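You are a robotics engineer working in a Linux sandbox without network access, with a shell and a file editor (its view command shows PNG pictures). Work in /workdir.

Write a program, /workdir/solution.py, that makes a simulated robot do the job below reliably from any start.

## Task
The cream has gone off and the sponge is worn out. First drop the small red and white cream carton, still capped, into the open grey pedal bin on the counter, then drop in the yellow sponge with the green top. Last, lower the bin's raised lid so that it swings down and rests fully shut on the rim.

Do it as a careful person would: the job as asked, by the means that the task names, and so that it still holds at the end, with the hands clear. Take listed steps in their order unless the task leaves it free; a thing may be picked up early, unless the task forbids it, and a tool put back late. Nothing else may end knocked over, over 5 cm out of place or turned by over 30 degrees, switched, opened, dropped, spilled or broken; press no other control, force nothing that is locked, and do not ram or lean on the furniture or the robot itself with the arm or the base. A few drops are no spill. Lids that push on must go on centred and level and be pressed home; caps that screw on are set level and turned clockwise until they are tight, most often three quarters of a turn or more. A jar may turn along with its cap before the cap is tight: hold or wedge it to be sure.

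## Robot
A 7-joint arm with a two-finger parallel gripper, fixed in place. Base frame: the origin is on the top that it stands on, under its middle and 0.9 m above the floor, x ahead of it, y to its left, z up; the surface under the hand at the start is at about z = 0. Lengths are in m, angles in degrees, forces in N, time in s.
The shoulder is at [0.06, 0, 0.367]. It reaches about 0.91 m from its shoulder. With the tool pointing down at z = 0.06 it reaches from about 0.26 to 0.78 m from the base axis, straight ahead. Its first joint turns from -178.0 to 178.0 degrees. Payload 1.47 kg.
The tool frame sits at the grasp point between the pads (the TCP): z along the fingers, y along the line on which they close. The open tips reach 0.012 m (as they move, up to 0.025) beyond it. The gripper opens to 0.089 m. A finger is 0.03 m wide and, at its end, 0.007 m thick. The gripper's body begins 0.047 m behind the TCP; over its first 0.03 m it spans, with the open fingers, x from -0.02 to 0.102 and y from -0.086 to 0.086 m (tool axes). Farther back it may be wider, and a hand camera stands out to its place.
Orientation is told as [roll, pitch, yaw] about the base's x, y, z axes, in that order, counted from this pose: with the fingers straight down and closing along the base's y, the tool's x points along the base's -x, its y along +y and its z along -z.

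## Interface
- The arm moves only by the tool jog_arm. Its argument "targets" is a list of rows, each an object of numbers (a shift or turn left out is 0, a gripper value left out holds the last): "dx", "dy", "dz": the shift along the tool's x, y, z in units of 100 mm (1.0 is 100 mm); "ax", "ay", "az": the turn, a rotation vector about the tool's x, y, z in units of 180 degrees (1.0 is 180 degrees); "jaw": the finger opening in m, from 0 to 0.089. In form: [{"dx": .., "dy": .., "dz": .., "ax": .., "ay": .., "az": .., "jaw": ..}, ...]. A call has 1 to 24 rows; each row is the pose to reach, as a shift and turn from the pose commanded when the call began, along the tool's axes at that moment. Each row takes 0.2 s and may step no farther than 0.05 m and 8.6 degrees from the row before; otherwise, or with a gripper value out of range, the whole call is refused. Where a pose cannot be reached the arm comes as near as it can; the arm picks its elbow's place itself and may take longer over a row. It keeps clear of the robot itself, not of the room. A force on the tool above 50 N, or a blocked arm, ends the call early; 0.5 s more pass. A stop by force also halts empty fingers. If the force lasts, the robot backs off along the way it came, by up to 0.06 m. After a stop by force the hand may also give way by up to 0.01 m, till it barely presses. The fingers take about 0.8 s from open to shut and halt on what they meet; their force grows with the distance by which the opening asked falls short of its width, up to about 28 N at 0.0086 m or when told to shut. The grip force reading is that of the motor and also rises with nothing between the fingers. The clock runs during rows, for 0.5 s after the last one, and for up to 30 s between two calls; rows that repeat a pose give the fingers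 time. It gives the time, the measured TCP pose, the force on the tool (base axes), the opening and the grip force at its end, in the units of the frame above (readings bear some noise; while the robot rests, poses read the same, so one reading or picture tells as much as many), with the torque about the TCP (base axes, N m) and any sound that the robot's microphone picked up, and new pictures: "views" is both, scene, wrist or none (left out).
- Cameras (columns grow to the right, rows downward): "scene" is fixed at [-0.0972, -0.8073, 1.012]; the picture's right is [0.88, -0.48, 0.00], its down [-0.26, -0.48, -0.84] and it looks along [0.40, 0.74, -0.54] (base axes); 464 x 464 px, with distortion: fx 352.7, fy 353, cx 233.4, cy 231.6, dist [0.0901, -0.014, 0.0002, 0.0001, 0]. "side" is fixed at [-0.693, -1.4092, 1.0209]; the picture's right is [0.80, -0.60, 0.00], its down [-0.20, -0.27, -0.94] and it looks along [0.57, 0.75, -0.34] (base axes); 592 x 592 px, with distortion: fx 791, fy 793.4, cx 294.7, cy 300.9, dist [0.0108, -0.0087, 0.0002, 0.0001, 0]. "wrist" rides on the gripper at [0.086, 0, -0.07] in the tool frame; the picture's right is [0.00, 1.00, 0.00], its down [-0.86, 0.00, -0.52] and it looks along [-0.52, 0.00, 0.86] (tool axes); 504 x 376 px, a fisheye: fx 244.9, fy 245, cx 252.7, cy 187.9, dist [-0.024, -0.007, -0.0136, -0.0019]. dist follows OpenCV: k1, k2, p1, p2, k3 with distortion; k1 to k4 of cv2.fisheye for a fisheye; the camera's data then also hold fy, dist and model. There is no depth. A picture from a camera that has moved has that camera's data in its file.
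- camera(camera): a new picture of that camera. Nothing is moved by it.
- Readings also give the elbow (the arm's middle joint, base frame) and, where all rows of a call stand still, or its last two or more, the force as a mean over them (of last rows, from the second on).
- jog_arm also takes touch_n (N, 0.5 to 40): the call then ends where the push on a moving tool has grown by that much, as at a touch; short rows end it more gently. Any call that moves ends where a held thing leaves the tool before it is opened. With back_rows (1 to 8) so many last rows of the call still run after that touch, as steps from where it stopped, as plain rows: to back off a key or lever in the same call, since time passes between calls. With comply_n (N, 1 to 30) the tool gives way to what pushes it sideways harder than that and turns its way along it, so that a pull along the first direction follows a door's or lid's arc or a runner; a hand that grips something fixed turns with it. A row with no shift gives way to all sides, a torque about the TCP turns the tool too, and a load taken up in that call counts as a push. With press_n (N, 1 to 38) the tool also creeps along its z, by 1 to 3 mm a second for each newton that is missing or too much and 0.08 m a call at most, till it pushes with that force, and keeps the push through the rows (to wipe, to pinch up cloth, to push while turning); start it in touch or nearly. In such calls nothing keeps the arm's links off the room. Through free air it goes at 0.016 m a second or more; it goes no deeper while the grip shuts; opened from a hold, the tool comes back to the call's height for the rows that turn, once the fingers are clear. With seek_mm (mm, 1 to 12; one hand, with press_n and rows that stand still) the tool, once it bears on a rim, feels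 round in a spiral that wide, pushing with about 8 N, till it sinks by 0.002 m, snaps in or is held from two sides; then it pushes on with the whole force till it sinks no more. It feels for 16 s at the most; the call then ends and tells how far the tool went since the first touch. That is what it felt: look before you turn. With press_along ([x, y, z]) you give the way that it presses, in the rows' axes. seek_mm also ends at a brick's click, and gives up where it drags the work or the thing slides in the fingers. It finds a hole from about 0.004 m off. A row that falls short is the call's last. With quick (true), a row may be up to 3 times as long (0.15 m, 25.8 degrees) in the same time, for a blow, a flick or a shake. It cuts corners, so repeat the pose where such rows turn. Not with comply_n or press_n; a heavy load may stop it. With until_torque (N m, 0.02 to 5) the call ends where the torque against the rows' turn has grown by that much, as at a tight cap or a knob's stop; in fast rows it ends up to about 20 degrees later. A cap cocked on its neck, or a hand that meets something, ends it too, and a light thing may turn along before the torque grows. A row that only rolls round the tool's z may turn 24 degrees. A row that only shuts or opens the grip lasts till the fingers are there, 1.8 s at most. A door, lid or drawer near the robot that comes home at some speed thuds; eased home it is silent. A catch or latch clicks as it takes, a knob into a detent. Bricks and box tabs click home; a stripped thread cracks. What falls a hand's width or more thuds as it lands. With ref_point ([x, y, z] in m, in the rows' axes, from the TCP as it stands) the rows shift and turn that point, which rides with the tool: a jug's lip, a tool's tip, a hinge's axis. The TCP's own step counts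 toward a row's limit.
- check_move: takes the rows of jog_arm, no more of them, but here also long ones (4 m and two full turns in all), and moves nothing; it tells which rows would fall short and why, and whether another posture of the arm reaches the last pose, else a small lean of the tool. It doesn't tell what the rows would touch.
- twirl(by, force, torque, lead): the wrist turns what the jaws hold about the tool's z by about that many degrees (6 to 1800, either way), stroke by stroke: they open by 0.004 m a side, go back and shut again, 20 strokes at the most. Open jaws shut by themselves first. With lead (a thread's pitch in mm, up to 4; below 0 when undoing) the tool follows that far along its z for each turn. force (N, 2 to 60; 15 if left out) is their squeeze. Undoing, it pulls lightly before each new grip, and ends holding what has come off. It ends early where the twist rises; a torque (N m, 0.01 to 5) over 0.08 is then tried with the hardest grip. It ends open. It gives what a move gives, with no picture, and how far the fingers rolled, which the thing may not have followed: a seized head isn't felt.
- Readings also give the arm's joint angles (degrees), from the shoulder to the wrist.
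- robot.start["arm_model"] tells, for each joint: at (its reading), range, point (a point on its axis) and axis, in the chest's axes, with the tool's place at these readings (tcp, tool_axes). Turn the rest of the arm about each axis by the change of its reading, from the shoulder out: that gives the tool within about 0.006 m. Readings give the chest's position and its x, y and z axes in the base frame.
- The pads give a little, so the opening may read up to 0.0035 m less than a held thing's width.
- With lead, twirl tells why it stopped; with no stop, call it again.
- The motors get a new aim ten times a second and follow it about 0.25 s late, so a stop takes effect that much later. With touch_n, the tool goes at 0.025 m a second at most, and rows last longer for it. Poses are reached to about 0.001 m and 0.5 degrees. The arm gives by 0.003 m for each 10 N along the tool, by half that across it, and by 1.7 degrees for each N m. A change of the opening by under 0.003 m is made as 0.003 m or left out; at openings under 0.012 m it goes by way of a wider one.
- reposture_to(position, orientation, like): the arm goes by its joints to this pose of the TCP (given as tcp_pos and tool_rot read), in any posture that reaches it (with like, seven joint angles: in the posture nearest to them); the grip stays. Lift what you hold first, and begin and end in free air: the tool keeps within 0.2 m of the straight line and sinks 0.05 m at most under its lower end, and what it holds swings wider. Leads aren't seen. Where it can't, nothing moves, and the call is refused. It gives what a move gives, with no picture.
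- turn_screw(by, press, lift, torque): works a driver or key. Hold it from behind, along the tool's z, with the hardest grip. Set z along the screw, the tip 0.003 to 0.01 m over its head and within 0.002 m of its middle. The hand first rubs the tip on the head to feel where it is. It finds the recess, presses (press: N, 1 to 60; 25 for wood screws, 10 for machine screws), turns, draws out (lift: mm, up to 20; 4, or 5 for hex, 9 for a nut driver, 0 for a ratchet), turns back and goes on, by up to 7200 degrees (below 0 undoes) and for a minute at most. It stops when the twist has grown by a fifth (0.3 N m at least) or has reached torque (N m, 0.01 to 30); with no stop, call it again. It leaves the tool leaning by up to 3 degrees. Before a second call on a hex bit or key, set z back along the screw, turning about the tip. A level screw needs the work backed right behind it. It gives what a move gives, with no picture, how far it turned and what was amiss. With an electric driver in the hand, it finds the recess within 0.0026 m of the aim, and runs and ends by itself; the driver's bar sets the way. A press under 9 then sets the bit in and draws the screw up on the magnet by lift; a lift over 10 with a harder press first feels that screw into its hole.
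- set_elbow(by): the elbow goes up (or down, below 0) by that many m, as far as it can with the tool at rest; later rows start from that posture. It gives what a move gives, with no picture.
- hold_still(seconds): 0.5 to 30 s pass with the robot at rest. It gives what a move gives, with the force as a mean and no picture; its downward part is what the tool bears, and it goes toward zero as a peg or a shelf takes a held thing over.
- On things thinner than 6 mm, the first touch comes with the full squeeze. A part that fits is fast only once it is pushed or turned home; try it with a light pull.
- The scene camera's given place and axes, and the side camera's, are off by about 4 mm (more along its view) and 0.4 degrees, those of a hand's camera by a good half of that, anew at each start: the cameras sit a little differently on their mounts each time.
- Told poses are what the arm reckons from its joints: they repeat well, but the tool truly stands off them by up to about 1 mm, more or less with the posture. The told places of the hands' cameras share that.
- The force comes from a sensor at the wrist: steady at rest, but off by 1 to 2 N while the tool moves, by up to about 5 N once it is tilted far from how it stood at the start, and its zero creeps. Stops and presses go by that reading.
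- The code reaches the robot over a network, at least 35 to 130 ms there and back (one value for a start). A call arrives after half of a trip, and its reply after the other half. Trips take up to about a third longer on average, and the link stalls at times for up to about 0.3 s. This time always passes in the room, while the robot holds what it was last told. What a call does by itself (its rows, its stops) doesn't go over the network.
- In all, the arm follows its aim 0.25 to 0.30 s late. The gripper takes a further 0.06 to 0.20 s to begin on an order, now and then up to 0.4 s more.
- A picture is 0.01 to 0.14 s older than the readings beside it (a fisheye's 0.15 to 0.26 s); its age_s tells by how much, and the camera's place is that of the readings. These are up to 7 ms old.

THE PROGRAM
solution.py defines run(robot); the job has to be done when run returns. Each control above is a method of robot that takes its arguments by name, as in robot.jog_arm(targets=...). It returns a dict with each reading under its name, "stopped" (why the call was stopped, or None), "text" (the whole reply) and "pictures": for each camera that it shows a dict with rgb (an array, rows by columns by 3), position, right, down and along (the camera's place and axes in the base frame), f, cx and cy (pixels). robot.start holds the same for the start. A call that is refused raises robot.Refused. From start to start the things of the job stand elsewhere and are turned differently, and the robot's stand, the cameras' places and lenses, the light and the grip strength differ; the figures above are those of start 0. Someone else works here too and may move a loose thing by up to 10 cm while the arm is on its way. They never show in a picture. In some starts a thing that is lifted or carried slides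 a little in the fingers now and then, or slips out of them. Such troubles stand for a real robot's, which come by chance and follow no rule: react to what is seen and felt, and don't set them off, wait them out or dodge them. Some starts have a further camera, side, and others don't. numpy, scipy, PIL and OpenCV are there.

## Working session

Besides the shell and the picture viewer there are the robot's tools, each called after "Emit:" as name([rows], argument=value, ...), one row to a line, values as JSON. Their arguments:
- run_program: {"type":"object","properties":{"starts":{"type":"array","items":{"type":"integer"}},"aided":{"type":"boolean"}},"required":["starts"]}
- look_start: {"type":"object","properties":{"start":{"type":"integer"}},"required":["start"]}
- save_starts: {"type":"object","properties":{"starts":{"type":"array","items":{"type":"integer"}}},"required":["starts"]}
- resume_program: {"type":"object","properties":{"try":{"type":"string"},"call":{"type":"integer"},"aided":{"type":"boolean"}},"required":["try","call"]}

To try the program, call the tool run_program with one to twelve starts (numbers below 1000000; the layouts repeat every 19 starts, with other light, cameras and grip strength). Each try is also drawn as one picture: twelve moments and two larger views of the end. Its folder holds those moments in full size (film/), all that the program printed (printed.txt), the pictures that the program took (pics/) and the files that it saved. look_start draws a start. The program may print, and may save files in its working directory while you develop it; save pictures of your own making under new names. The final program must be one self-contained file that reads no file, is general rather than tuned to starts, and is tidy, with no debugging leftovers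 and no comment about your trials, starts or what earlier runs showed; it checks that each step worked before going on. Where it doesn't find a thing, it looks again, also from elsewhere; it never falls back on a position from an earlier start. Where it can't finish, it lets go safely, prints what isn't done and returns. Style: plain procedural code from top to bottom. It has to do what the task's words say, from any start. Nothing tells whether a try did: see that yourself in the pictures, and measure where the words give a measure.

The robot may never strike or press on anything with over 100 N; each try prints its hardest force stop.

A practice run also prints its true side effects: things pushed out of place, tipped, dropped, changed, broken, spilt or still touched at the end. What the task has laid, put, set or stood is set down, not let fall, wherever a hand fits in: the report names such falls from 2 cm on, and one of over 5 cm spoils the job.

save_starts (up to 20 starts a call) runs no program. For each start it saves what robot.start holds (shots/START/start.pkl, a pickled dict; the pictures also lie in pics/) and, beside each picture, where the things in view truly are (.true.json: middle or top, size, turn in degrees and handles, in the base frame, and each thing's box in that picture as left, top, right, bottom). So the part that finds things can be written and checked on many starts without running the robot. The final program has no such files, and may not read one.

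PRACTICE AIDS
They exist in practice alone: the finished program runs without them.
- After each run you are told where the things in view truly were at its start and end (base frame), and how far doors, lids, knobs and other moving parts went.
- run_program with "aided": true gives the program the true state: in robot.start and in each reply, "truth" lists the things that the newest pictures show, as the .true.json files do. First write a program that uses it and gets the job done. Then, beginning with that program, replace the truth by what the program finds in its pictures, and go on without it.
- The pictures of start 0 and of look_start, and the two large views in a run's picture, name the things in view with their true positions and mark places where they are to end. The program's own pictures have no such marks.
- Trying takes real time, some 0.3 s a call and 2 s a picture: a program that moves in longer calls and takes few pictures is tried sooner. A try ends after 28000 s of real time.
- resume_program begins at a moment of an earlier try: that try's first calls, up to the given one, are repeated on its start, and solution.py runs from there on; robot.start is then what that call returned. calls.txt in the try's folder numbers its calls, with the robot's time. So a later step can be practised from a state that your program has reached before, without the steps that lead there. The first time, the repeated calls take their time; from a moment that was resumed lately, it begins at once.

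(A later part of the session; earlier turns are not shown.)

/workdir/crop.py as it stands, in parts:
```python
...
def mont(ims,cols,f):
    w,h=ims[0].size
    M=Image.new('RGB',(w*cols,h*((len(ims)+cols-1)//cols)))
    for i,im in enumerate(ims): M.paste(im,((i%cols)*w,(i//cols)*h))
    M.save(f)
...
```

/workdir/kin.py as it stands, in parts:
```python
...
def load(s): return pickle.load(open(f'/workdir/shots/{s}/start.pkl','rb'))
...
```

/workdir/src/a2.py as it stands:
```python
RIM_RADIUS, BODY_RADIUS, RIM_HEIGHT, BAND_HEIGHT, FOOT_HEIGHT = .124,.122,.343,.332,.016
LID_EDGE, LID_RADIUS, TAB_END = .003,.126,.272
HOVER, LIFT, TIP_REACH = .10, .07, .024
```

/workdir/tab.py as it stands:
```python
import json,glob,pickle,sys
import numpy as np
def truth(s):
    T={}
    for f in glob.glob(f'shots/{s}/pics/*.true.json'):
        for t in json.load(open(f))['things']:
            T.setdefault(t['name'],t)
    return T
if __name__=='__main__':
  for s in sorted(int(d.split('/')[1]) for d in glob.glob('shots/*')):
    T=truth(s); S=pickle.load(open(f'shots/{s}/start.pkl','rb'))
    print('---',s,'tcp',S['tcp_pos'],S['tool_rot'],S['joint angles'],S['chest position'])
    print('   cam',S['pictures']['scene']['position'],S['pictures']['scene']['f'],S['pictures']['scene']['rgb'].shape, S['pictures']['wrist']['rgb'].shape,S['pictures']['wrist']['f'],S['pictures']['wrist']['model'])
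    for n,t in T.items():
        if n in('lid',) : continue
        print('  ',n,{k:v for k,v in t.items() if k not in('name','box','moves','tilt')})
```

```bash
cd /workdir; cat src/e_plan.py src/f_move.py
```

```text
# ---------------------------------------------------------------- planning

def tool_axes(z, y):
    """Tool orientations with the fingers along z that close as nearly along y as they can."""
    z = unit(z)
    x = unit(np.cross(y, z))
    return np.stack([x, np.cross(z, x), z], -1)


def pointing(bearing, tilt, roll):
    """Tool orientations that lean by tilt from straight down toward the bearing, rolled about the fingers."""
    return turn(level(bearing - np.pi / 2) * tilt[:, None]) @ yawed(roll) @ TOOL_DOWN


def effort(a, b):
    """A measure of the way between postures."""
    return np.linalg.norm((a - b) * [1, 1, 0.8, 0.8, 0.5, 0.5, 0.3], axis=-1)


def strain(q):
    """How awkward postures are: near the ends of the joints' ranges, or with the arm twisted."""
    left = np.minimum(q - ARM["limits"][:, 0], ARM["limits"][:, 1] - q)
    return (np.maximum(0.25 - left, 0) * 3).sum(-1) + 0.4 * np.maximum(np.abs(q[..., [2, 4]]) - 1.2, 0).sum(-1)


def search(low, high, pose_of, judge, count=900):
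    """The best few postures for a family of tool poses: (postures, costs, parameters), the safe ones only.

    pose_of maps parameters between low and high to tool poses; judge maps postures and parameters to
    their clearances and costs. Random trials are followed by rounds of trials near the best ones.
    """
    low, high = np.array(low, float), np.array(high, float)
    params = RANDOM.uniform(low, high, (count, len(low)))
    pos = pose_of(params)[0]
    seeds = np.tile(np.radians([0.0, 0, 0, 95, 0, 80, 0]), (count, 1))
    seeds[:, 0] = np.arctan2(pos[:, 1], pos[:, 0] - ARM["points"][0, 0])
    seeds += RANDOM.normal(0, 0.7, (count, 1)) * [1, 0, -1, 0, 0, 0, 0]
    seeds[:, 6] = RANDOM.uniform(-2.5, 2.5, count)
    seeds[::3] = NOW["q"]
    seeds += RANDOM.normal(0, 0.35, seeds.shape)
    pool = np.empty((0, 9 + len(low)))
    for stage in range(5):
        q, reached = solve(*pose_of(params), seeds, 12 if stage else 22)
        if reached.any():
            q, params = q[reached], params[reached]
            spare, costs = judge(q, params)
            costs = costs + strain(q) + 40 * np.maximum(0.03 - spare, 0) + 150 * np.maximum(0.008 - spare, 0)
            pool = np.vstack([pool, np.c_[q, spare, costs, params]])
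        if not len(pool):
            break
        totals, best = pool[:, 8] + 0.5 * effort(pool[:, :7], NOW["q"]), []
        while len(best) < 14 and np.isfinite(totals.min()):
            best.append(totals.argmin())
            totals[effort(pool[:, :7], pool[best[-1], :7]) < 0.3] = np.inf
        pool = pool[best]
        parents = np.repeat(pool, 16, axis=0)
        params = parents[:, 9:] + RANDOM.normal(size=parents[:, 9:].shape) * np.minimum(high - low, 1.5) * 0.1
        params = np.clip(params, low, high)
        seeds = parents[:, :7] + RANDOM.normal(0, 0.25, (len(parents), 7))
    pool = pool[pool[:, 7] > -0.004]
    return pool[:, :7], pool[:, 8], pool[:, 9:]


def along_line(q, poses, jaw, load=None, ignore=()):
    """The least clearance, the mean strain and the last posture as the tool goes from q through the poses."""
    spare, cost = np.ones(len(q)), 0
    for pos, rot in poses:
        q, reached = solve(pos, rot, q, 8)
        missed = np.linalg.norm(link_frames(q)[1][:, 7] - pos, axis=1)
        spare = np.minimum(spare, np.where(reached, clearance(q, jaw, load, ignore), -0.03 - missed))
        cost = cost + strain(q) / len(poses)
    return spare, cost, q


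def carrying_safety(q, load):
    """Above zero where a load that slipped would land on the bare counter or in the bin."""
    axes, origins = link_frames(q)
    middle = origins[:, 7] + axes[:, 7] @ load[:, :3].mean(0)
    off_plate = box_distance(middle * [1, 1, 0], [*STAND_BOXES[0][:2], 0], STAND_BOXES[0][3:]) - 0.05
    inward = in_room(middle)[0]
    return np.min([off_plate, inward - 0.08, 0.55 - inward, 0.1 * (-axes[:, 7, 2, 2] - 0.25)], 0)


def way_is_clear(a, b, spare, slack):
    """Whether the straight way between two postures is safe; near its ends it may be as tight as they are."""
    sweep = np.abs(b - a) @ [0.6, 0.6, 0.4, 0.45, 0.2, 0.25, 0.08]
    share = np.linspace(0, 1, int(sweep / 0.03) + 4)[1:-1]
    needed = np.minimum(0, np.minimum(slack[0] + 0.05 * sweep * share, slack[1] + 0.05 * sweep * (1 - share)))
    return (spare(a + share[:, None] * (b - a)) > needed - 0.002).all()


def find_way(goals, costs, jaw, load=None, ignore=()):
    """The cheapest safe chain of postures from the present one to one of the goals, and that goal's index."""
    start, count = NOW["q"], 1200
    picks = goals[RANDOM.integers(min(len(goals), 6), size=count)]
    vias = start + np.clip(RANDOM.uniform(-0.4, 1.4, (count, 1)), 0, 1) * (picks - start)
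    axes, origins = link_frames(vias[:800])
    lifts = RANDOM.uniform(0, 1, (800, 1)) * np.maximum(0.85 - origins[:, 7, 2:], 0.1)
    lifted = origins[:, 7] + lifts * (UP + RANDOM.normal(0, 0.35, (800, 3)))
    vias[:800] = solve(lifted, axes[:, 7], vias[:800] + RANDOM.normal(0, 0.1, (800, 7)), 5)[0]
    vias[800:] = np.clip(vias[800:] + RANDOM.normal(0, 0.4, (count - 800, 7)), *ARM["limits"].T)
    for extra, careful in ((0.012, True), (0.0, True), (0.0, False)):
        def spare(q):
            room = clearance(q, jaw, load, ignore) - extra
            return np.minimum(room, carrying_safety(q, load)) if careful and load is not None else room

        nodes = np.vstack([start, goals, RANDOM.permutation(vias[spare(vias) > 0.002])[:260]])
        slack = np.minimum(spare(nodes), 0)
        graph = effort(nodes[:, None], nodes)
        graph = graph + 0.15 * graph ** 2 + 0.3
        proven = set()
        for _ in range(220):
            lengths, before = dijkstra(graph, indices=0, return_predecessors=True)
            totals = lengths[1:len(goals) + 1] + costs
            if not np.isfinite(totals.min()):
                break
            chain = [totals.argmin() + 1]
            while chain[0]:
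                chain.insert(0, before[chain[0]])
            for a, b in zip(chain, chain[1:]):
                if (a, b) not in proven and not way_is_clear(nodes[a], nodes[b], spare, slack[[a, b]]):
                    near = np.exp(-effort(nodes, nodes[a])[:, None] ** 2 - effort(nodes, nodes[b]) ** 2) ** 3
                    graph += 0.5 * (near + near.T)      # ways that run beside a blocked one are tried later
                    graph[a, b] = graph[b, a] = np.inf
                    break
                proven.add((a, b))
            else:
                short = chain[:1]
                while short[-1] != chain[-1]:
                    rest = chain[chain.index(short[-1]) + 1:]
                    short.append(next((b for b in rest[:0:-1] if way_is_clear(
                        nodes[short[-1]], nodes[b], spare, slack[[short[-1], b]])), rest[0]))
                return nodes[short], chain[-1] - 1
    return None, None


def view_goals(target, distances, heights, dislike):
    """Postures from which the hand's camera looks at the target; dislike gives the cost of a camera place."""
    def eye_of(p):
        return target + p[:, 2:3] * (np.cos(p[:, 1:2]) * level(p[:, 0]) + np.sin(p[:, 1:2]) * UP)

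    def pose_of(p):
        rot = pointing(p[:, 0] + np.pi, np.pi / 2 - p[:, 1], p[:, 3]) @ turn([0, np.radians(25), 0])
        return eye_of(p) - rot @ ARM["eye"], rot

    return search([-7, np.radians(heights[0]), distances[0], -7], [7, np.radians(heights[1]), distances[1], 7], pose_of,
                  lambda q, p: (clearance(q, OPEN) - 0.01, dislike(eye_of(p)) + 0.5 * effort(q, NOW["q"])))


def grasp_pose(name, p):
    """Tool poses that take the thing: p is the side it is taken by, the lean along and across the jaws, a twist."""
    middle, axes = WORLD[name]
    sides = np.array([s * axes[:, i] for s in (1, -1) for i in range(3) if abs(axes[2, i]) < 0.5 and SIZE[name][i] < 0.07])
    across = sides[(p[:, 0] * len(sides)).astype(int) % len(sides)]
    rot = yawed(p[:, 3]) @ tool_axes(-UP + 0 * across, across) @ turn(p[:, 1:2] * [0, 1, 0]) @ turn(p[:, 2:3] * [1, 0, 0])
    top = middle[2] + np.abs(axes[2]) @ SIZE[name] / 2
    lowest = 0.004 + np.abs(rot[:, 2]) @ [0.015, 0.036, 0.021]
    return middle * [1, 1, 0] + np.maximum(top - 0.023, lowest)[:, None] * UP, rot


def grasp_goals(name):
    """Postures above the thing from which the hand can go straight down onto it and lift it."""
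    def pose_of(p):
        pos, rot = grasp_pose(name, p)
        return pos - HOVER * rot[:, :, 2], rot

    def judge(q, p):
        pos, rot = grasp_pose(name, p)
        poses = [(pos + shift, rot) for shift in (-HOVER / 2 * rot[:, :, 2], 0, LIFT * UP)]
        spare, cost, _ = along_line(q, poses, OPEN, None, [name])
        return np.minimum(spare, clearance(q, OPEN)), cost + np.abs(p[:, 1:]) @ [2.0, 8.0, 4.0]

    loose = [1.0, 0.2, 0.35] if name == "sponge" else [0.9, 0.08, 0.15]
    return search([0, *-np.array(loose)], [1, *loose], pose_of, judge)


def drop_pose(load, p):
    """Tool poses with the load over the bin: p is the tool's bearing, tilt and roll and the load's offset."""
    rot = pointing(p[:, 0], p[:, 1], p[:, 2])
    lowest = (rot[:, 2] @ load[:, :3].T - load[:, 3]).min(1)
    pos = np.c_[WORLD["bin"][:2] + p[:, 3:5] - (rot @ load[:, :3].mean(0))[:, :2], BIN_HEIGHT + 0.03 - lowest]
    return pos, rot


def drop_goals(load, jaw):
    """Postures that hold the load over the bin's mouth and can lower it by the last parameter."""
    def judge(q, p):
        pos, rot = drop_pose(load, p)
        poses = [(pos - share * p[:, 5:] * UP, rot) for share in (0.5, 1)]
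        spare, cost, low = along_line(q, poses, jaw, load + [0, 0, 0, 0.012])
        spare = np.minimum.reduce([spare, clearance(q, jaw, load), clearance(q, OPEN), clearance(low, OPEN)])
        return spare, cost + 1.5 * p[:, 1] + 20 * np.hypot(p[:, 3], p[:, 4]) - 12 * p[:, 5]

    return search([-7, 0, -7, -0.025, -0.025, 0.04], [7, 1.25, 7, 0.025, 0.025, 0.17], lambda p: drop_pose(load, p), judge)


def swung(bin_pose, by):
    """The turn that brings the lid down by this angle, about its hinge."""
    hinge, axes = lid_frame(bin_pose)
    return hinge, turn(np.asarray(by)[..., None] * axes[:, 1])


def push_poses(p, swings):
    """Tool poses as the shut fingers' tips, set behind the lid's edge, swing it down by these angles.

    p is the place round the lid's edge, the fingers' lean out of the lid's plane and within it, their roll,
    how far the tips reach in from the edge and stand off behind it, and how far the tool turns along.
    """
    hinge, axes = lid_frame(WORLD["bin"])
    outward = level(p[:, 0]) @ axes.T
    inward = -level(p[:, 0] + p[:, 2]) @ axes.T
    fingers = np.cos(p[:, 1:2]) * inward + np.sin(p[:, 1:2]) * axes[:, 2]
    rot = tool_axes(fingers, axes[:, 2]) @ yawed(p[:, 3])
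    edge = np.where(np.abs(p[:, 0]) < 0.15, TAB_END - BIN_RADIUS, LID_RADIUS)
    tip = BIN_RADIUS * axes[:, 0] + (edge - p[:, 4])[:, None] * outward + p[:, 5:6] * axes[:, 2]
    poses = []
    for by in swings:
        now = turn((by * p[:, 6])[:, None] * axes[:, 1]) @ rot
        poses.append((hinge + tip @ turn(by * axes[:, 1]).T - TIP_REACH * now[:, :, 2], now))
    return poses


def push_goals():
    """Postures from which the shut fingers can slip behind the lid's edge and swing the lid over."""
    swings = np.radians([0, 15, 30, 42])

    def pose_of(p):
        pos, rot = push_poses(p, [0])[0]
        return pos - 0.07 * rot[:, :, 2], rot

    def judge(q, p):
        spare, cost, lid = clearance(q, 0), 0, np.array(WORLD["bin"])
        for by, pose in zip(swings, push_poses(p, swings)):
            room, more, q = along_line(q, [pose], 0, None, ["lid"] if by else [])
            spare, cost = np.minimum(spare, room + (0 if by else 0.006)), cost + more / len(swings)
            middles, radii, link = robot_balls(q, 0)
            for angle in np.linspace(0, min(lid[3] - by + 0.2, lid[3]), 10) if by else []:
                gap = lid_distance(middles[:, link < 8], [*lid[:3], angle]) - radii[link < 8] - 0.006
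                spare = np.minimum(spare, gap.min(1))
        wedge = np.maximum(p[:, 1], 0) ** 2 * 3
        return spare, cost + wedge + 0.5 * np.abs(p[:, 0]) + 15 * p[:, 5] - 30 * p[:, 4]

    return search([-1.7, -1.2, -1.0, -3.2, 0.015, 0.025, 0], [1.7, 0.9, 1.0, 3.2, 0.035, 0.07, 1], pose_of, judge, 2500)


# ---------------------------------------------------------------- moving and looking

def note(reply):
    """Keep the readings of a reply."""
    rot = Rotation.from_euler("xyz", reply["tool_rot"], degrees=True).as_matrix() @ TOOL_DOWN
    NOW.update(q=np.radians(reply["joint angles"]), pos=np.array(reply["tcp_pos"]), rot=rot, gap=reply["finger_gap"],
               grip=reply["gripper_force"], stopped=reply["stopped"])
    return reply


def look(robot, *cameras):
    views = []
    for camera in cameras:
        views.append(make_view(robot.camera(camera=camera)["pictures"][camera], NOW["q"], NOW["gap"], NOW["load"]))
        views[-1]["weight"] = 3 if camera == "wrist" else 1
    return views


def glide(robot, poses, jaw=None, step=0.02, **options):
    """Take the tool along straight lines through the poses; False if it was stopped on the way."""
    points, (last_pos, last_rot) = [], (NOW["pos"], NOW["rot"])
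    for pos, rot in poses:
        twist = Rotation.from_matrix(rot @ last_rot.T).as_rotvec()
        rows = int(max(np.linalg.norm(pos - last_pos) / step, np.linalg.norm(twist) / (5 * step))) + 1
        points += [(last_pos + k / rows * (pos - last_pos), turn(k / rows * twist) @ last_rot) for k in range(1, rows + 1)]
        last_pos, last_rot = pos, rot
    for first in range(0, len(points), 24):
        targets = []
        for pos, rot in points[first:first + 24]:
            row = np.r_[10 * (pos - NOW["pos"]) @ NOW["rot"], Rotation.from_matrix(NOW["rot"].T @ rot).as_rotvec() / np.pi]
            targets.append(dict(zip(("dx", "dy", "dz", "ax", "ay", "az"), row.tolist())))
            if jaw is not None:
                targets[-1]["jaw"] = jaw
        if note(robot.jog_arm(targets=targets, **options))["stopped"]:
            return False
    return np.linalg.norm(NOW["pos"] - last_pos) < 0.012


def set_jaw(robot, jaw):
    note(robot.jog_arm(targets=[{"jaw": float(jaw)}] * 3))


def holding():
    return NOW["load"] is not None and NOW["gap"] > NOW["least gap"]


def joint_move(robot, q):
    """Go straight by the joints to a posture, in parts that keep the tool near straight lines."""
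    start = NOW["q"]
    for parts in range(1, 9):
        fine = start + np.linspace(0, 1, 2 * parts + 1)[:, None] * (q - start)
        path = link_frames(fine)[1][:, 7]
        ends = np.stack([path[:-1:2], path[2::2]])
        if (np.abs(q - start)[:6].max() / parts < 1.3 and np.linalg.norm(path[1::2] - ends.mean(0), axis=1).max() < 0.09
                and (ends[..., 2].min(0) - path[1::2, 2]).max() < 0.02):
            break
    for posture in fine[2::2]:
        pos, rot = tool_pose(posture)
        try:
            note(robot.reposture_to(position=pos.tolist(), like=np.degrees(posture).tolist(),
                                    orientation=Rotation.from_matrix(rot @ TOOL_DOWN).as_euler("xyz", degrees=True).tolist()))
        except robot.Refused:
            return False
        if NOW["stopped"] or effort(NOW["q"], posture) > 0.2 or (NOW["load"] is not None and not holding()):
            return False
    return True


def travel(robot, goals, costs, params, ignore=()):
    """Go by a safe way to one of the goals and give its parameters, or None."""
    for _ in range(4 if len(goals) else 0):
        way, index = find_way(goals, costs, NOW["gap"], NOW["load"], ignore)
        if way is not None:
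            if all(joint_move(robot, q) for q in way[1:]):
                return params[index][None]
            costs = costs + (np.arange(len(goals)) == index)
        if NOW["load"] is not None and not holding():
            break
    return None
```

```bash
cd /workdir; cat src/g_job.py src/z_debug.py dev.py
```

```text
# ---------------------------------------------------------------- the job

def look_at_bin(robot, earlier=()):
    """Bring the hand's camera where it sees the bin, its lid and the wall, and fit the bin anew."""
    pose = WORLD["bin"]

    def dislike(eye):
        behind = unit((eye - [*pose[:2], 0]) * [1, 1, 0]) @ level(pose[2])
        return 1.5 * np.maximum(behind, 0) + 4 * np.abs(np.linalg.norm(eye - [*pose[:2], 0.38], axis=1) - 0.42)

    travel(robot, *view_goals(np.array([*pose[:2], 0.36]), (0.33, 0.6), (30, 75), dislike))
    views = look(robot, "wrist") + list(earlier)
    found, share = fit_bin(views, pose)
    debug("bin", found, share)
    if share > 0.35:
        WORLD.update({"bin": found, "lid seen": True})
    return views


def survey(robot):
    views = [make_view(picture, NOW["q"], NOW["gap"]) for picture in robot.start["pictures"].values()]
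    WORLD["bin"], share = fit_bin(views)
    debug("bin", WORLD["bin"], share)
    WORLD["lid seen"] = WORLD["bin"][3] > 0
    WORLD["room"] = fit_room(views, WORLD["bin"])[0]
    for name in SIZE:
        locate(views, name)
    views = look_at_bin(robot, views)
    WORLD["room"] = fit_room(views, WORLD["bin"])[0]
    debug("room", WORLD["room"], 0)
    for name in SIZE:
        locate(views, name)
    return True


def locate(views, name, near=None, lies=(0,), least=0.2):
    """Note where the thing is if the pictures show it; its axes are kept as like the former ones as its shape allows."""
    results = fit_thing(views, name, near, lies)
    debug(name, results[:1], 0)
    if not results or results[0][0] < 0.2 or results[0][1] < least:
        return False
    middle, axes = results[0][2:]
    if name in WORLD:
        step = np.pi / 2 if name == "carton" and abs(axes[2, 2]) > 0.5 else np.pi
        options = yawed(np.arange(0, 6, step)) @ axes
        axes = options[(options * WORLD[name][1]).sum((1, 2)).argmax()]
    WORLD[name] = (middle, axes)
    return True


def offset(pos, rot):
    """How far the tool stands from a pose: distance and angle."""
    return np.linalg.norm(pos - NOW["pos"]), Rotation.from_matrix(rot @ NOW["rot"].T).magnitude()


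def pick(robot, name):
    for _ in range(5):
        params = travel(robot, *grasp_goals(name))
        if params is None:
            continue
        if not locate(look(robot, "wrist"), name, WORLD[name][0]):
            continue
        pos, rot = (a[0] for a in grasp_pose(name, params))
        above = pos - HOVER * rot[:, 2]
        distance, angle = offset(above, rot)
        if distance > 0.025 or angle > 0.4:
            continue
        glide(robot, [(above + 0.02 * rot[:, 2], rot)])
        down = glide(robot, [(pos, rot)], touch_n=8)
        locate(look(robot, "wrist"), name, WORLD[name][0])
        if down:
            set_jaw(robot, 0.0 if name == "carton" else 0.025)
            middle, axes = WORLD[name]
            NOW.update({"load": load_balls(name, (middle - pos) @ rot * [1, 0, 1], rot.T @ axes), "least gap": NOW["gap"] - 0.004})
            glide(robot, [(pos + LIFT * UP, rot)])
            del WORLD[name]
            return True
        glide(robot, [(above, rot)])
    return False


def drop(robot, name):
    params = travel(robot, *drop_goals(NOW["load"], NOW["gap"]))
    if params is None:
        return False
    found, share = fit_bin(look(robot, "wrist", "scene"), WORLD["bin"])
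    debug("bin", found, share)
    pos, rot = NOW["pos"], NOW["rot"]
    glide(robot, [(pos - params[0, 5] * UP, rot)])
    set_jaw(robot, OPEN)
    NOW["load"] = None
    glide(robot, [(pos, rot)], step=0.03)
    look(robot, "wrist")
    return True


def shut_lid(robot):
    look_at_bin(robot)
    set_jaw(robot, 0)
    params = travel(robot, *push_goals())
    if params is None:
        return False
    found, share = fit_bin(look(robot, "wrist"), WORLD["bin"])
    debug("bin", found, share)
    poses = [(pos[0], rot[0]) for pos, rot in push_poses(params, np.radians(np.arange(0, 43, 7)))]
    for pose in poses:
        glide(robot, [pose], step=0.01)
        look(robot, "scene")
    for _ in range(3):
        robot.hold_still(seconds=1)
        look(robot, "scene")
    return True


def run(robot):
    load_arm(robot.start)
    note(robot.start)
    NOW["load"] = None
    ARM["eye"] = (np.array(robot.start["pictures"]["wrist"]["position"]) - NOW["pos"]) @ NOW["rot"]
    survey(robot)
    for name in SIZE:
        pick(robot, name) and drop(robot, name)
    shut_lid(robot)


# ---- debug harness (development builds only)
import os, pickle, signal, sys, threading, time, traceback
np.set_printoptions(precision=3, suppress=True, linewidth=200)
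_T = {}; _VIEWS = []; _t0 = time.time()
def _wrap(a): return (a + np.pi) % (2 * np.pi) - np.pi
def debug(what, value=None, extra=None):
    o = ''
    if what == 'bin' and 'pedal bin' in _T:
        b = _T['pedal bin']; o = 'err %s %.1f' % (((value[:2] - b['centre'][:2]) * 1000).round(), np.degrees(_wrap(value[2] - np.radians(b['yaw'] + 90))))
    if what in SIZE:
        t = _T.get({'carton': 'heavy cream carton'}.get(what, what))
        if value and t: o = 'err %s' % ((value[0][2] - t['centre']) * 1000).round()
        value = ['%.2f %.2f %s yaw %.0f up %s' % (r[0], r[1], r[2], np.degrees(np.arctan2(r[3][1, 0], r[3][0, 0])), r[3][2].round()) for r in value]
    print('   #', what, value, '' if extra is None else np.round(extra, 2), o, flush=True)
_make_view = make_view
def make_view(picture, q, jaw, load=None):
    _VIEWS.append((picture, q, jaw, load, dict(_T), dict(WORLD)))
    return _make_view(picture, q, jaw, load)
class _Logged:
    def __init__(s, r): s.r = r; s.start = r.start; s.Refused = r.Refused; s.n = 0
    def __getattr__(s, name):
        def call(**k):
            s.n += 1
            if time.time() - _t0 > 800: raise KeyboardInterrupt
            pred = None
            try: r = getattr(s.r, name)(**k)
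            except s.r.Refused as e:
                print(s.n, name, 'REFUSED', e, np.round(k.get('like', 0)), flush=True); raise
            for t in r.get('truth') or []:
                if isinstance(t, dict): _T[t['name']] = t
            if 'joint angles' in r:
                q = np.radians(r['joint angles']); ex = ''
                if name == 'reposture_to': ex = 'dev %.0f' % np.abs(np.array(k['like']) - r['joint angles']).max()
                if name == 'jog_arm':
                    p, R = tool_pose(q); ex = 'rows %d drift %.0f' % (len(k['targets']), np.degrees(np.abs(solve(p, R, NOW['q'])[0][0] - q).max()))
                snd = [l for l in r['text'].split('\n') if 'joints allow' not in l and l.split(':')[0] not in ('time_s','tcp_pos','tool_rot','ft_force','wrist_torque','finger_gap','gripper_force','joint angles','elbow','chest position','chest axes') and 'mean' not in l and 'truth' not in l]
                print(s.n, name[:3], 't%.0f/%.0f' % (r['time_s'], time.time() - _t0), np.round(r['tcp_pos'], 3), 'F', np.round(r['ft_force']).astype(int), 'gap %.4f/%.0f' % (r['finger_gap'], r['gripper_force']), ex,
                      'cl %.3f' % clearance(q, r['finger_gap'], None, SIZE)[0], r['stopped'] or '', *[x[:150] for x in snd], flush=True)
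            elif name == 'camera': print(s.n, 'cam', k['camera'], 'pic', len(_VIEWS), _T.get('pedal bin lid', {}).get('now', ''), flush=True)
            return r
        return call
_run = run
def run(robot):
    timer = threading.Timer(900, lambda: os._exit(3)); timer.daemon = True; timer.start()
    for t in robot.start.get('truth') or []:
        if isinstance(t, dict): _T[t['name']] = t
    try: _run(_Logged(robot))
    except BaseException: traceback.print_exc(file=sys.stdout)
    pickle.dump((robot.start.get('arm_model'), _VIEWS), open('views.pkl', 'wb'))
    timer.cancel()
import glob,time,pickle,sys
exec(''.join(open(f).read() for f in sorted(glob.glob('/workdir/src/[a-y]_*.py')+glob.glob('/workdir/src/a2.py'))))
from kin import load
from tab import truth
np.set_printoptions(precision=3,suppress=True,linewidth=200)
cv2.setNumThreads(1)
def true_bin(T):
    b=np.array(T['pedal bin']['centre']); return np.array([b[0],b[1],np.radians(T['pedal bin']['yaw']+90),np.radians(T['pedal bin lid']['now'])])
def start_views(s,names=('scene','side','wrist')):
    S=load(s); load_arm(S); q=np.radians(S['joint angles'])
    return [make_view(p,q,OPEN) for n,p in S['pictures'].items() if n in names]
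def wrap(a): return (a+np.pi)%(2*np.pi)-np.pi
STARTS=sorted((int(d.split('/')[-1]) for d in glob.glob('/workdir/shots/*')),key=lambda s:(s%19,s))
ROOMS={0:(45,.7),1:(0,.8),2:(90,.7),3:(0,.8),4:(90,.8),5:(135,.85),6:(0,.75),7:(135,.8),8:(45,.75),9:(45,.5),10:(0,.8),11:(135,.85),12:(0,.9),13:(0,.8),14:(0,.75),15:(0,.85),16:(0,.85),17:(135,.75),18:(0,.8)}
def true_room(s):
    b,w=ROOMS[s%19]; b=np.radians(b); return np.r_[(-.14*level(b)-w*level(b+np.pi/2))[:2],b]
def true_thing(t):
    if 'corners' in t:
        c=np.array(t['corners'])[:,:2]; e=[c[1]-c[0],c[2]-c[1]]; e=max(e,key=np.linalg.norm); return np.r_[t['centre'][:2],np.arctan2(e[1],e[0])]
    return np.r_[t['centre'][:2],np.radians(t['yaw'])]
def true_world(s):
    T=truth(s); WORLD.clear(); WORLD.update(room=true_room(s),bin=true_bin(T))
    for n,k in (('carton','heavy cream carton'),('sponge','sponge')):
        if k in T: m,a=resting(n,true_thing(T[k])[None],0); WORLD[n]=(m[0],a[0])
def thing_err(n,r,tr):
    per=np.pi/2 if n=='carton' else np.pi
    a=np.arctan2(r[3][1,0],r[3][0,0])-np.arctan2(tr[1][1,0],tr[1][0,0]); a=(a+per/2)%per-per/2
    return '%s %4.0f sc %.2f sh %.2f'%(((r[2]-tr[0])*1000).round(),np.degrees(a),r[0],r[1])
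```

```bash
cd /workdir; cat runs/005_start13/printed.txt; cat runs/005_start13/calls.txt | head -80; ls runs/005_start13 runs/005_start13/*/ | head -80; cat tab.py crop.py; cat shots/9/pics/*scene.true.json | head -150
```

```text
   # bin [ 0.224 -0.525  3.172  1.641] 0.66 err [-4.  4.] 0.7
   # carton ['2.30 0.74 [ 0.161 -0.196  0.059] yaw -5 up [0. 0. 1.]'] 0 err [-4.  1. -8.]
   # sponge ['2.15 0.98 [ 0.001 -0.27   0.016] yaw 85 up [0. 0. 1.]'] 0 err [-8.  3.  0.]
1 rep t9/15 [ 0.263 -0.301  0.605] F [-1  0  0] gap 0.0887/0 dev 4 cl 0.087 
2 cam wrist pic 3 94.0
   # bin [ 0.222 -0.529  3.194  1.641] 0.75 err [-6. -0.] 2.0
   # room [-0.151 -0.795 -0.002] 0 
   # carton ['2.30 0.74 [ 0.161 -0.196  0.059] yaw -4 up [0. 0. 1.]'] 0 err [-4.  1. -8.]
   # sponge ['2.15 0.98 [ 0.001 -0.269  0.016] yaw 84 up [0. 0. 1.]'] 0 err [-8.  4.  0.]
3 rep t18/32 [ 0.18  -0.354  0.376] F [0 0 0] gap 0.0887/0 dev 2 cl 0.034 
4 rep t19/34 [ 0.159 -0.212  0.193] F [0 0 0] gap 0.0887/0 dev 2 cl 0.051 
5 cam wrist pic 4 94.0
   # carton ['0.95 0.97 [ 0.165 -0.198  0.059] yaw 83 up [0. 0. 1.]'] 0 err [ 0. -1. -8.]
6 jog t20/37 [ 0.163 -0.211  0.172] F [0 0 0] gap 0.0887/0 rows 2 drift 0 cl 0.054  joints allow a turn about the tool's z of: [330.0, -80.0]
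7 jog t24/41 [ 0.166 -0.199  0.094] F [0 0 0] gap 0.0887/0 rows 4 drift 1 cl 0.036  joints allow a turn about the tool's z of: [320.0, -70.0]
8 cam wrist pic 5 94.0
   # carton ['0.71 0.60 [ 0.167 -0.194  0.059] yaw 38 up [0. 0. 1.]'] 0 err [ 2.  3. -8.]
9 jog t26/47 [ 0.166 -0.2    0.095] F [0 0 0] gap 0.0545/28 rows 3 drift 0 cl 0.036  joints allow a turn about the tool's z of: [320.0, -70.0]
10 jog t28/50 [ 0.165 -0.198  0.164] F [ 0  0 -2] gap 0.0545/28 rows 4 drift 3 cl 0.047  joints allow a turn about the tool's z of: [360.0, -80.0]
11 rep t31/58 [ 0.144 -0.261  0.318] F [ 0  0 -2] gap 0.0545/27 dev 1 cl 0.042 
12 rep t32/62 [ 0.231 -0.18   0.494] F [ 0  0 -2] gap 0.0545/27 dev 0 cl 0.047 
13 rep t34/67 [ 0.222 -0.525  0.488] F [ 0  0 -2] gap 0.0545/27 dev 3 cl 0.063 
14 cam wrist pic 6 94.0
15 cam scene pic 7 94.0
   # bin [ 0.227 -0.524  3.199  1.641] 0.65 err [-1.  5.] 2.3
16 jog t38/78 [ 0.222 -0.524  0.318] F [ 0  0 -2] gap 0.0545/26 rows 9 drift 1 cl 0.026  joints allow a turn about the tool's z of: [240.0, -140.0]
17 jog t39/81 [ 0.221 -0.524  0.318] F [0 0 0] gap 0.0887/0 rows 3 drift 0 cl 0.026  joints allow a turn about the tool's z of: [240.0, -140.0] heard: thud
18 jog t41/84 [ 0.222 -0.525  0.488] F [0 0 0] gap 0.0887/0 rows 6 drift 1 cl 0.063  joints allow a turn about the tool's z of: [230.0, -140.0]
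19 cam wrist pic 8 94.0
20 rep t46/93 [ 0.388 -0.643  0.774] F [1 0 0] gap 0.0887/0 dev 4 cl 0.084 
21 rep t48/98 [-0.058 -0.669  0.637] F [0 0 0] gap 0.0887/0 dev 4 cl 0.036 
22 rep t50/100 [-0.367 -0.353  0.591] F [ 0  0 -1] gap 0.0887/0 dev 3 cl 0.087 
23 rep t51/101 [-0.182 -0.416  0.312] F [0 0 0] gap 0.0887/0 dev 2 cl 0.067 
24 rep t53/103 [-0.001 -0.288  0.126] F [0 0 0] gap 0.0887/0 dev 2 cl 0.066 
25 cam wrist pic 9 94.0
   # sponge ['0.94 0.93 [ 0.011 -0.271  0.016] yaw 86 up [0. 0. 1.]'] 0 err [2. 2. 0.]
26 jog t55/107 [ 0.01  -0.284  0.106] F [0 0 0] gap 0.0887/0 rows 2 drift 0 cl 0.072  joints allow a turn about the tool's z of: [230.0, -160.0]
27 jog t59/111 [ 0.011 -0.272  0.027] F [1 0 0] gap 0.0887/0 rows 4 drift 3 cl 0.055  joints allow a turn about the tool's z of: [230.0, -220.0]
28 cam wrist pic 10 94.0
   # sponge ['0.63 0.79 [ 0.009 -0.274  0.016] yaw 80 up [0. 0. 1.]'] 0 err [-0. -1.  0.]
29 jog t62/120 [ 0.01  -0.272  0.03 ] F [-1  0  8] gap 0.0312/16 rows 3 drift 0 cl 0.059  joints allow a turn about the tool's z of: [230.0, -220.0]
30 jog t63/125 [ 0.012 -0.271  0.095] F [0 0 0] gap 0.0305/15 rows 4 drift 3 cl 0.086  joints allow a turn about the tool's z of: [230.0, -160.0]
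31 rep t70/150 [ 0.055 -0.223  0.263] F [0 0 0] gap 0.0305/14 dev 0 cl 0.071 
32 rep t71/157 [ 0.384 -0.142  0.567] F [0 0 0] gap 0.0300/14 dev 1 cl 0.108 
33 rep t74/164 [ 0.217 -0.519  0.414] F [0 0 0] gap 0.0300/14 dev 0 cl 0.056 
34 cam wrist pic 11 94.0
35 cam scene pic 12 94.0
   # bin [ 0.223 -0.525  3.21   1.641] 0.6 err [-5.  4.] 2.9
36 jog t76/180 [ 0.218 -0.52   0.313] F [0 0 0] gap 0.0300/15 rows 6 drift 0 cl 0.031  joints allow a turn about the tool's z of: [220.0, -150.0]
37 jog t78/186 [ 0.217 -0.519  0.312] F [0 0 0] gap 0.0887/0 rows 3 drift 0 cl 0.029  joints allow a turn about the tool's z of: [220.0, -150.0]
38 jog t80/187 [ 0.217 -0.519  0.414] F [0 0 0] gap 0.0887/0 rows 4 drift 0 cl 0.037  joints allow a turn about the tool's z of: [220.0, -150.0]
39 cam wrist pic 13 94.0
40 rep t83/194 [ 0.339 -0.453  0.66 ] F [0 0 0] gap 0.0887/0 dev 4 cl 0.091 
41 cam wrist pic 14 94.0
   # bin [ 0.231 -0.53   3.165  1.641] 0.71 err [ 3. -1.] 0.3
42 jog t86/200 [ 0.339 -0.452  0.662] F [0 0 0] gap 0.0000/22 rows 3 drift 0 cl 0.091  joints allow a turn about the tool's z of: [210.0, -160.0]
43 rep t91/209 [ 0.112 -0.491  0.698] F [0 0 0] gap 0.0000/23 dev 2 cl 0.052 
44 rep t93/212 [-0.026 -0.504  0.637] F [1 0 0] gap 0.0000/23 dev 30 cl 0.057 
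45 rep t96/217 [-0.04  -0.486  0.605] F [1 0 0] gap 0.0000/22 dev 2 cl 0.032 
46 cam wrist pic 15 94.0
   # bin [ 0.224 -0.532  3.142  1.641] 0.82 err [-4. -3.] -1.0
47 jog t99/222 [ 0.02  -0.516  0.588] F [1 0 0] gap 0.0000/22 rows 7 drift 1 cl 0.024  joints allow a turn about the tool's z of: [200.0, -220.0]
48 cam scene pic 16 94.0
49 jog t100/226 [ 0.05  -0.516  0.596] F [0 0 0] gap 0.0000/23 rows 4 drift 3 cl -0.004  joints allow a turn about the tool's z of: [200.0, -220.0]
50 cam scene pic 17 92.3
51 jog t102/231 [ 0.081 -0.515  0.601] F [0 0 0] gap 0.0000/23 rows 4 drift 1 cl -0.017  joints allow a turn about the tool's z of: [190.0, -220.0]
52 cam scene pic 18 85.0
53 jog t103/235 [ 0.112 -0.514  0.603] F [0 0 0] gap 0.0000/23 rows 4 drift 1 cl -0.020  joints allow a turn about the tool's z of: [190.0, -230.0]
54 cam scene pic 19 78.3
55 jog t105/239 [ 0.142 -0.515  0.6  ] F [0 0 0] gap 0.0000/23 rows 4 drift 0 cl -0.030  joints allow a turn about the tool's z of: [190.0, -230.0]
56 cam scene pic 20 68.1
57 jog t106/244 [ 0.173 -0.513  0.593] F [0 0 0] gap 0.0000/23 rows 4 drift 0 cl -0.020  joints allow a turn about the tool's z of: [180.0, -230.0] heard: thud
58 cam scene pic 21 -0.0
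59 jog t108/247 [ 0.202 -0.512  0.583] F [0 0 0] gap 0.0000/22 rows 4 drift 0 cl 0.011  joints allow a turn about the tool's z of: [180.0, -230.0]
60 cam scene pic 22 -0.0
61 hol t109/250 [ 0.202 -0.512  0.583] F [0 0 0] gap 0.0000/23  cl 0.011 
62 cam scene pic 23 -0.0
63 hol t111/253 [ 0.202 -0.512  0.583] F [0 0 0] gap 0.0000/23  cl 0.011 
64 cam scene pic 24 -0.0
65 hol t113/256 [ 0.202 -0.512  0.583] F [0 0 0] gap 0.0000/23  cl 0.011 
66 cam scene pic 25 -0.0
1 8.8 s reposture_to
2 8.8 s camera
3 17.5 s reposture_to
4 18.9 s reposture_to
5 19.0 s camera
6 20.3 s jog_arm
7 24.0 s jog_arm
8 24.1 s camera
9 26.2 s jog_arm
10 27.5 s jog_arm
11 30.6 s reposture_to
12 32.0 s reposture_to
13 34.0 s reposture_to
14 34.1 s camera
15 34.2 s camera
16 37.5 s jog_arm
17 39.2 s jog_arm
18 41.0 s jog_arm
19 41.1 s camera
20 46.4 s reposture_to
21 47.8 s reposture_to
22 49.9 s reposture_to
23 51.1 s reposture_to
24 53.0 s reposture_to
25 53.1 s camera
26 55.1 s jog_arm
27 58.9 s jog_arm
28 58.9 s camera
29 61.8 s jog_arm
30 63.2 s jog_arm
31 69.5 s reposture_to
32 71.4 s reposture_to
33 73.6 s reposture_to
34 73.6 s camera
35 73.7 s camera
36 76.4 s jog_arm
37 78.2 s jog_arm
38 79.6 s jog_arm
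39 79.7 s camera
40 82.8 s reposture_to
41 82.9 s camera
42 86.1 s jog_arm
43 91.3 s reposture_to
44 93.3 s reposture_to
45 96.3 s reposture_to
46 96.4 s camera
47 98.8 s jog_arm
48 98.9 s camera
49 100.3 s jog_arm
50 100.4 s camera
51 101.8 s jog_arm
52 101.8 s camera
53 103.2 s jog_arm
54 103.3 s camera
55 104.7 s jog_arm
56 104.8 s camera
57 106.2 s jog_arm
58 106.2 s camera
59 107.7 s jog_arm
60 107.7 s camera
61 109.3 s hold_still
62 109.4 s camera
63 111.0 s hold_still
64 111.0 s camera
65 112.6 s hold_still
66 112.7 s camera
runs/005_start13:
calls.txt
film
film.png
pics
printed.txt
solution.py
views.pkl

runs/005_start13/film/:
00_0s.png
01_18s.png
02_34s.png
03_46s.png
04_59s.png
05_80s.png
06_91s.png
07_100s.png
08_103s.png
09_106s.png
10_111s.png
11_113s.png

runs/005_start13/pics/:
000_scene.json
000_scene.png
000_side.json
000_side.png
000_wrist.json
000_wrist.png
003_wrist.json
003_wrist.png
007_wrist.json
007_wrist.png
011_wrist.json
011_wrist.png
018_wrist.json
018_wrist.png
019_scene.json
019_scene.png
024_wrist.json
024_wrist.png
032_wrist.json
032_wrist.png
036_wrist.json
036_wrist.png
043_wrist.json
043_wrist.png
044_scene.json
044_scene.png
049_wrist.json
049_wrist.png
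051_wrist.json
051_wrist.png
058_wrist.json
058_wrist.png
061_scene.json
061_scene.png
063_scene.json
063_scene.png
065_scene.json
065_scene.png
067_scene.json
067_scene.png
069_scene.json
069_scene.png
071_scene.json
071_scene.png
073_scene.json
073_scene.png
075_scene.json
075_scene.png
077_scene.json
077_scene.png
079_scene.json
079_scene.png
import json,glob,pickle,sys
import numpy as np
def truth(s):
    T={}
    for f in glob.glob(f'shots/{s}/pics/*.true.json'):
        for t in json.load(open(f))['things']:
            T.setdefault(t['name'],t)
    return T
if __name__=='__main__':
  for s in sorted(int(d.split('/')[1]) for d in glob.glob('shots/*')):
    T=truth(s); S=pickle.load(open(f'shots/{s}/start.pkl','rb'))
    print('---',s,'tcp',S['tcp_pos'],S['tool_rot'],S['joint angles'],S['chest position'])
    print('   cam',S['pictures']['scene']['position'],S['pictures']['scene']['f'],S['pictures']['scene']['rgb'].shape, S['pictures']['wrist']['rgb'].shape,S['pictures']['wrist']['f'],S['pictures']['wrist']['model'])
    for n,t in T.items():
        if n in('lid',) : continue
        print('  ',n,{k:v for k,v in t.items() if k not in('name','box','moves','tilt')})
from PIL import Image, ImageDraw
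import json,numpy as np
def crop(s,cam,names,pad=15,sz=380,g=0.55):
    im=Image.open(f'shots/{s}/pics/000_{cam}.png').convert('RGB')
    import pickle
    im=Image.fromarray(pickle.load(open(f'shots/{s}/start.pkl','rb'))['pictures'][cam]['rgb'])
    T=[t for t in json.load(open(f'shots/{s}/pics/000_{cam}.true.json'))['things'] if t['name'] in names and 'box' in t]
    b=np.array([t['box'] for t in T]); l,t_,r,bo=b[:,0].min(),b[:,1].min(),b[:,2].max(),b[:,3].max()
    c=((l+r)/2,(t_+bo)/2); h=max(r-l,bo-t_)/2+pad
    im=im.crop((int(c[0]-h),int(c[1]-h),int(c[0]+h),int(c[1]+h))).resize((sz,sz),Image.BICUBIC)
    im=Image.fromarray((255*(np.array(im)/255.)**g).astype('uint8'))
    ImageDraw.Draw(im).text((4,4),f'{s} {cam}',fill=(255,255,0))
    return im
def mont(ims,cols,f):
    w,h=ims[0].size
    M=Image.new('RGB',(w*cols,h*((len(ims)+cols-1)//cols)))
    for i,im in enumerate(ims): M.paste(im,((i%cols)*w,(i//cols)*h))
    M.save(f)
if __name__=='__main__':
    B=['pedal bin','pedal bin lid'];C=['heavy cream carton']
    mont([crop(4,'side',B),crop(7,'side',B),crop(8,'side',B),crop(8,'scene',B),crop(4,'scene',B),crop(28,'side',B),crop(2,'scene',B),crop(16,'side',B),crop(1,'side',C,8),crop(6,'side',C,8),crop(3,'side',C,8),crop(6,'wrist',C,8)],4,'pics/c.png')
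{"time_s": 0.0, "things": [{"name": "heavy cream carton", "centre": [0.223, 0.252, 0.067], "size": [0.057, 0.057, 0.133], "yaw": -158.0, "tilt": 0, "foot_top_z": [0.0, 0.133], "box": [206, 382, 229, 430]}, {"name": "pedal bin", "centre": [0.382, -0.013, 0.173], "size": [0.25, 0.25, 0.345], "yaw": 43.0, "tilt": 0, "foot_top_z": [0.0, 0.345], "box": [147, 259, 231, 365]}, {"name": "sponge", "centre": [0.216, -0.128, 0.016], "corners": [[0.269, -0.134, 0.017], [0.201, -0.076, 0.029], [0.162, -0.122, 0.017], [0.23, -0.18, 0.003]], "top_z": 0.032, "box": [234, 301, 262, 329]}, {"name": "pedal bin lid", "centre": [0.382, -0.013, 0.363], "handles": [[0.475, -0.113, 0.351]], "moves": "turns", "axis": [-0.73, -0.68, 0.0], "pivot": [0.297, 0.079, 0.349], "now": -0.0, "shut_open": [0.0, 94.0], "box": [147, 229, 230, 285]}]}
```

```bash
cd /workdir; python3 -c "
from PIL import Image
from crop import mont
import pickle
ims=[]
for s in (9,28,47):
    S=pickle.load(open(f'shots/{s}/start.pkl','rb'))
    print(s,list(S['pictures']),S['tcp_pos'])
    for c in S['pictures']:
        ims.append(Image.fromarray(S['pictures'][c]['rgb']).resize((480,480)))
mont(ims,3,'pics/c.png')
ims=[Image.open(f'runs/005_start13/pics/{n}_wrist.png') for n in ('003','007','011','018','024','032','036','043','049','051','058')]
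mont(ims,4,'pics/d.png')
"
```

```text
9 ['scene', 'wrist'] [0.3269, 0.0026, 0.5892]
28 ['scene', 'wrist', 'side'] [0.3269, 0.0028, 0.5888]
47 ['scene', 'wrist', 'side'] [0.327, 0.0026, 0.5895]
```

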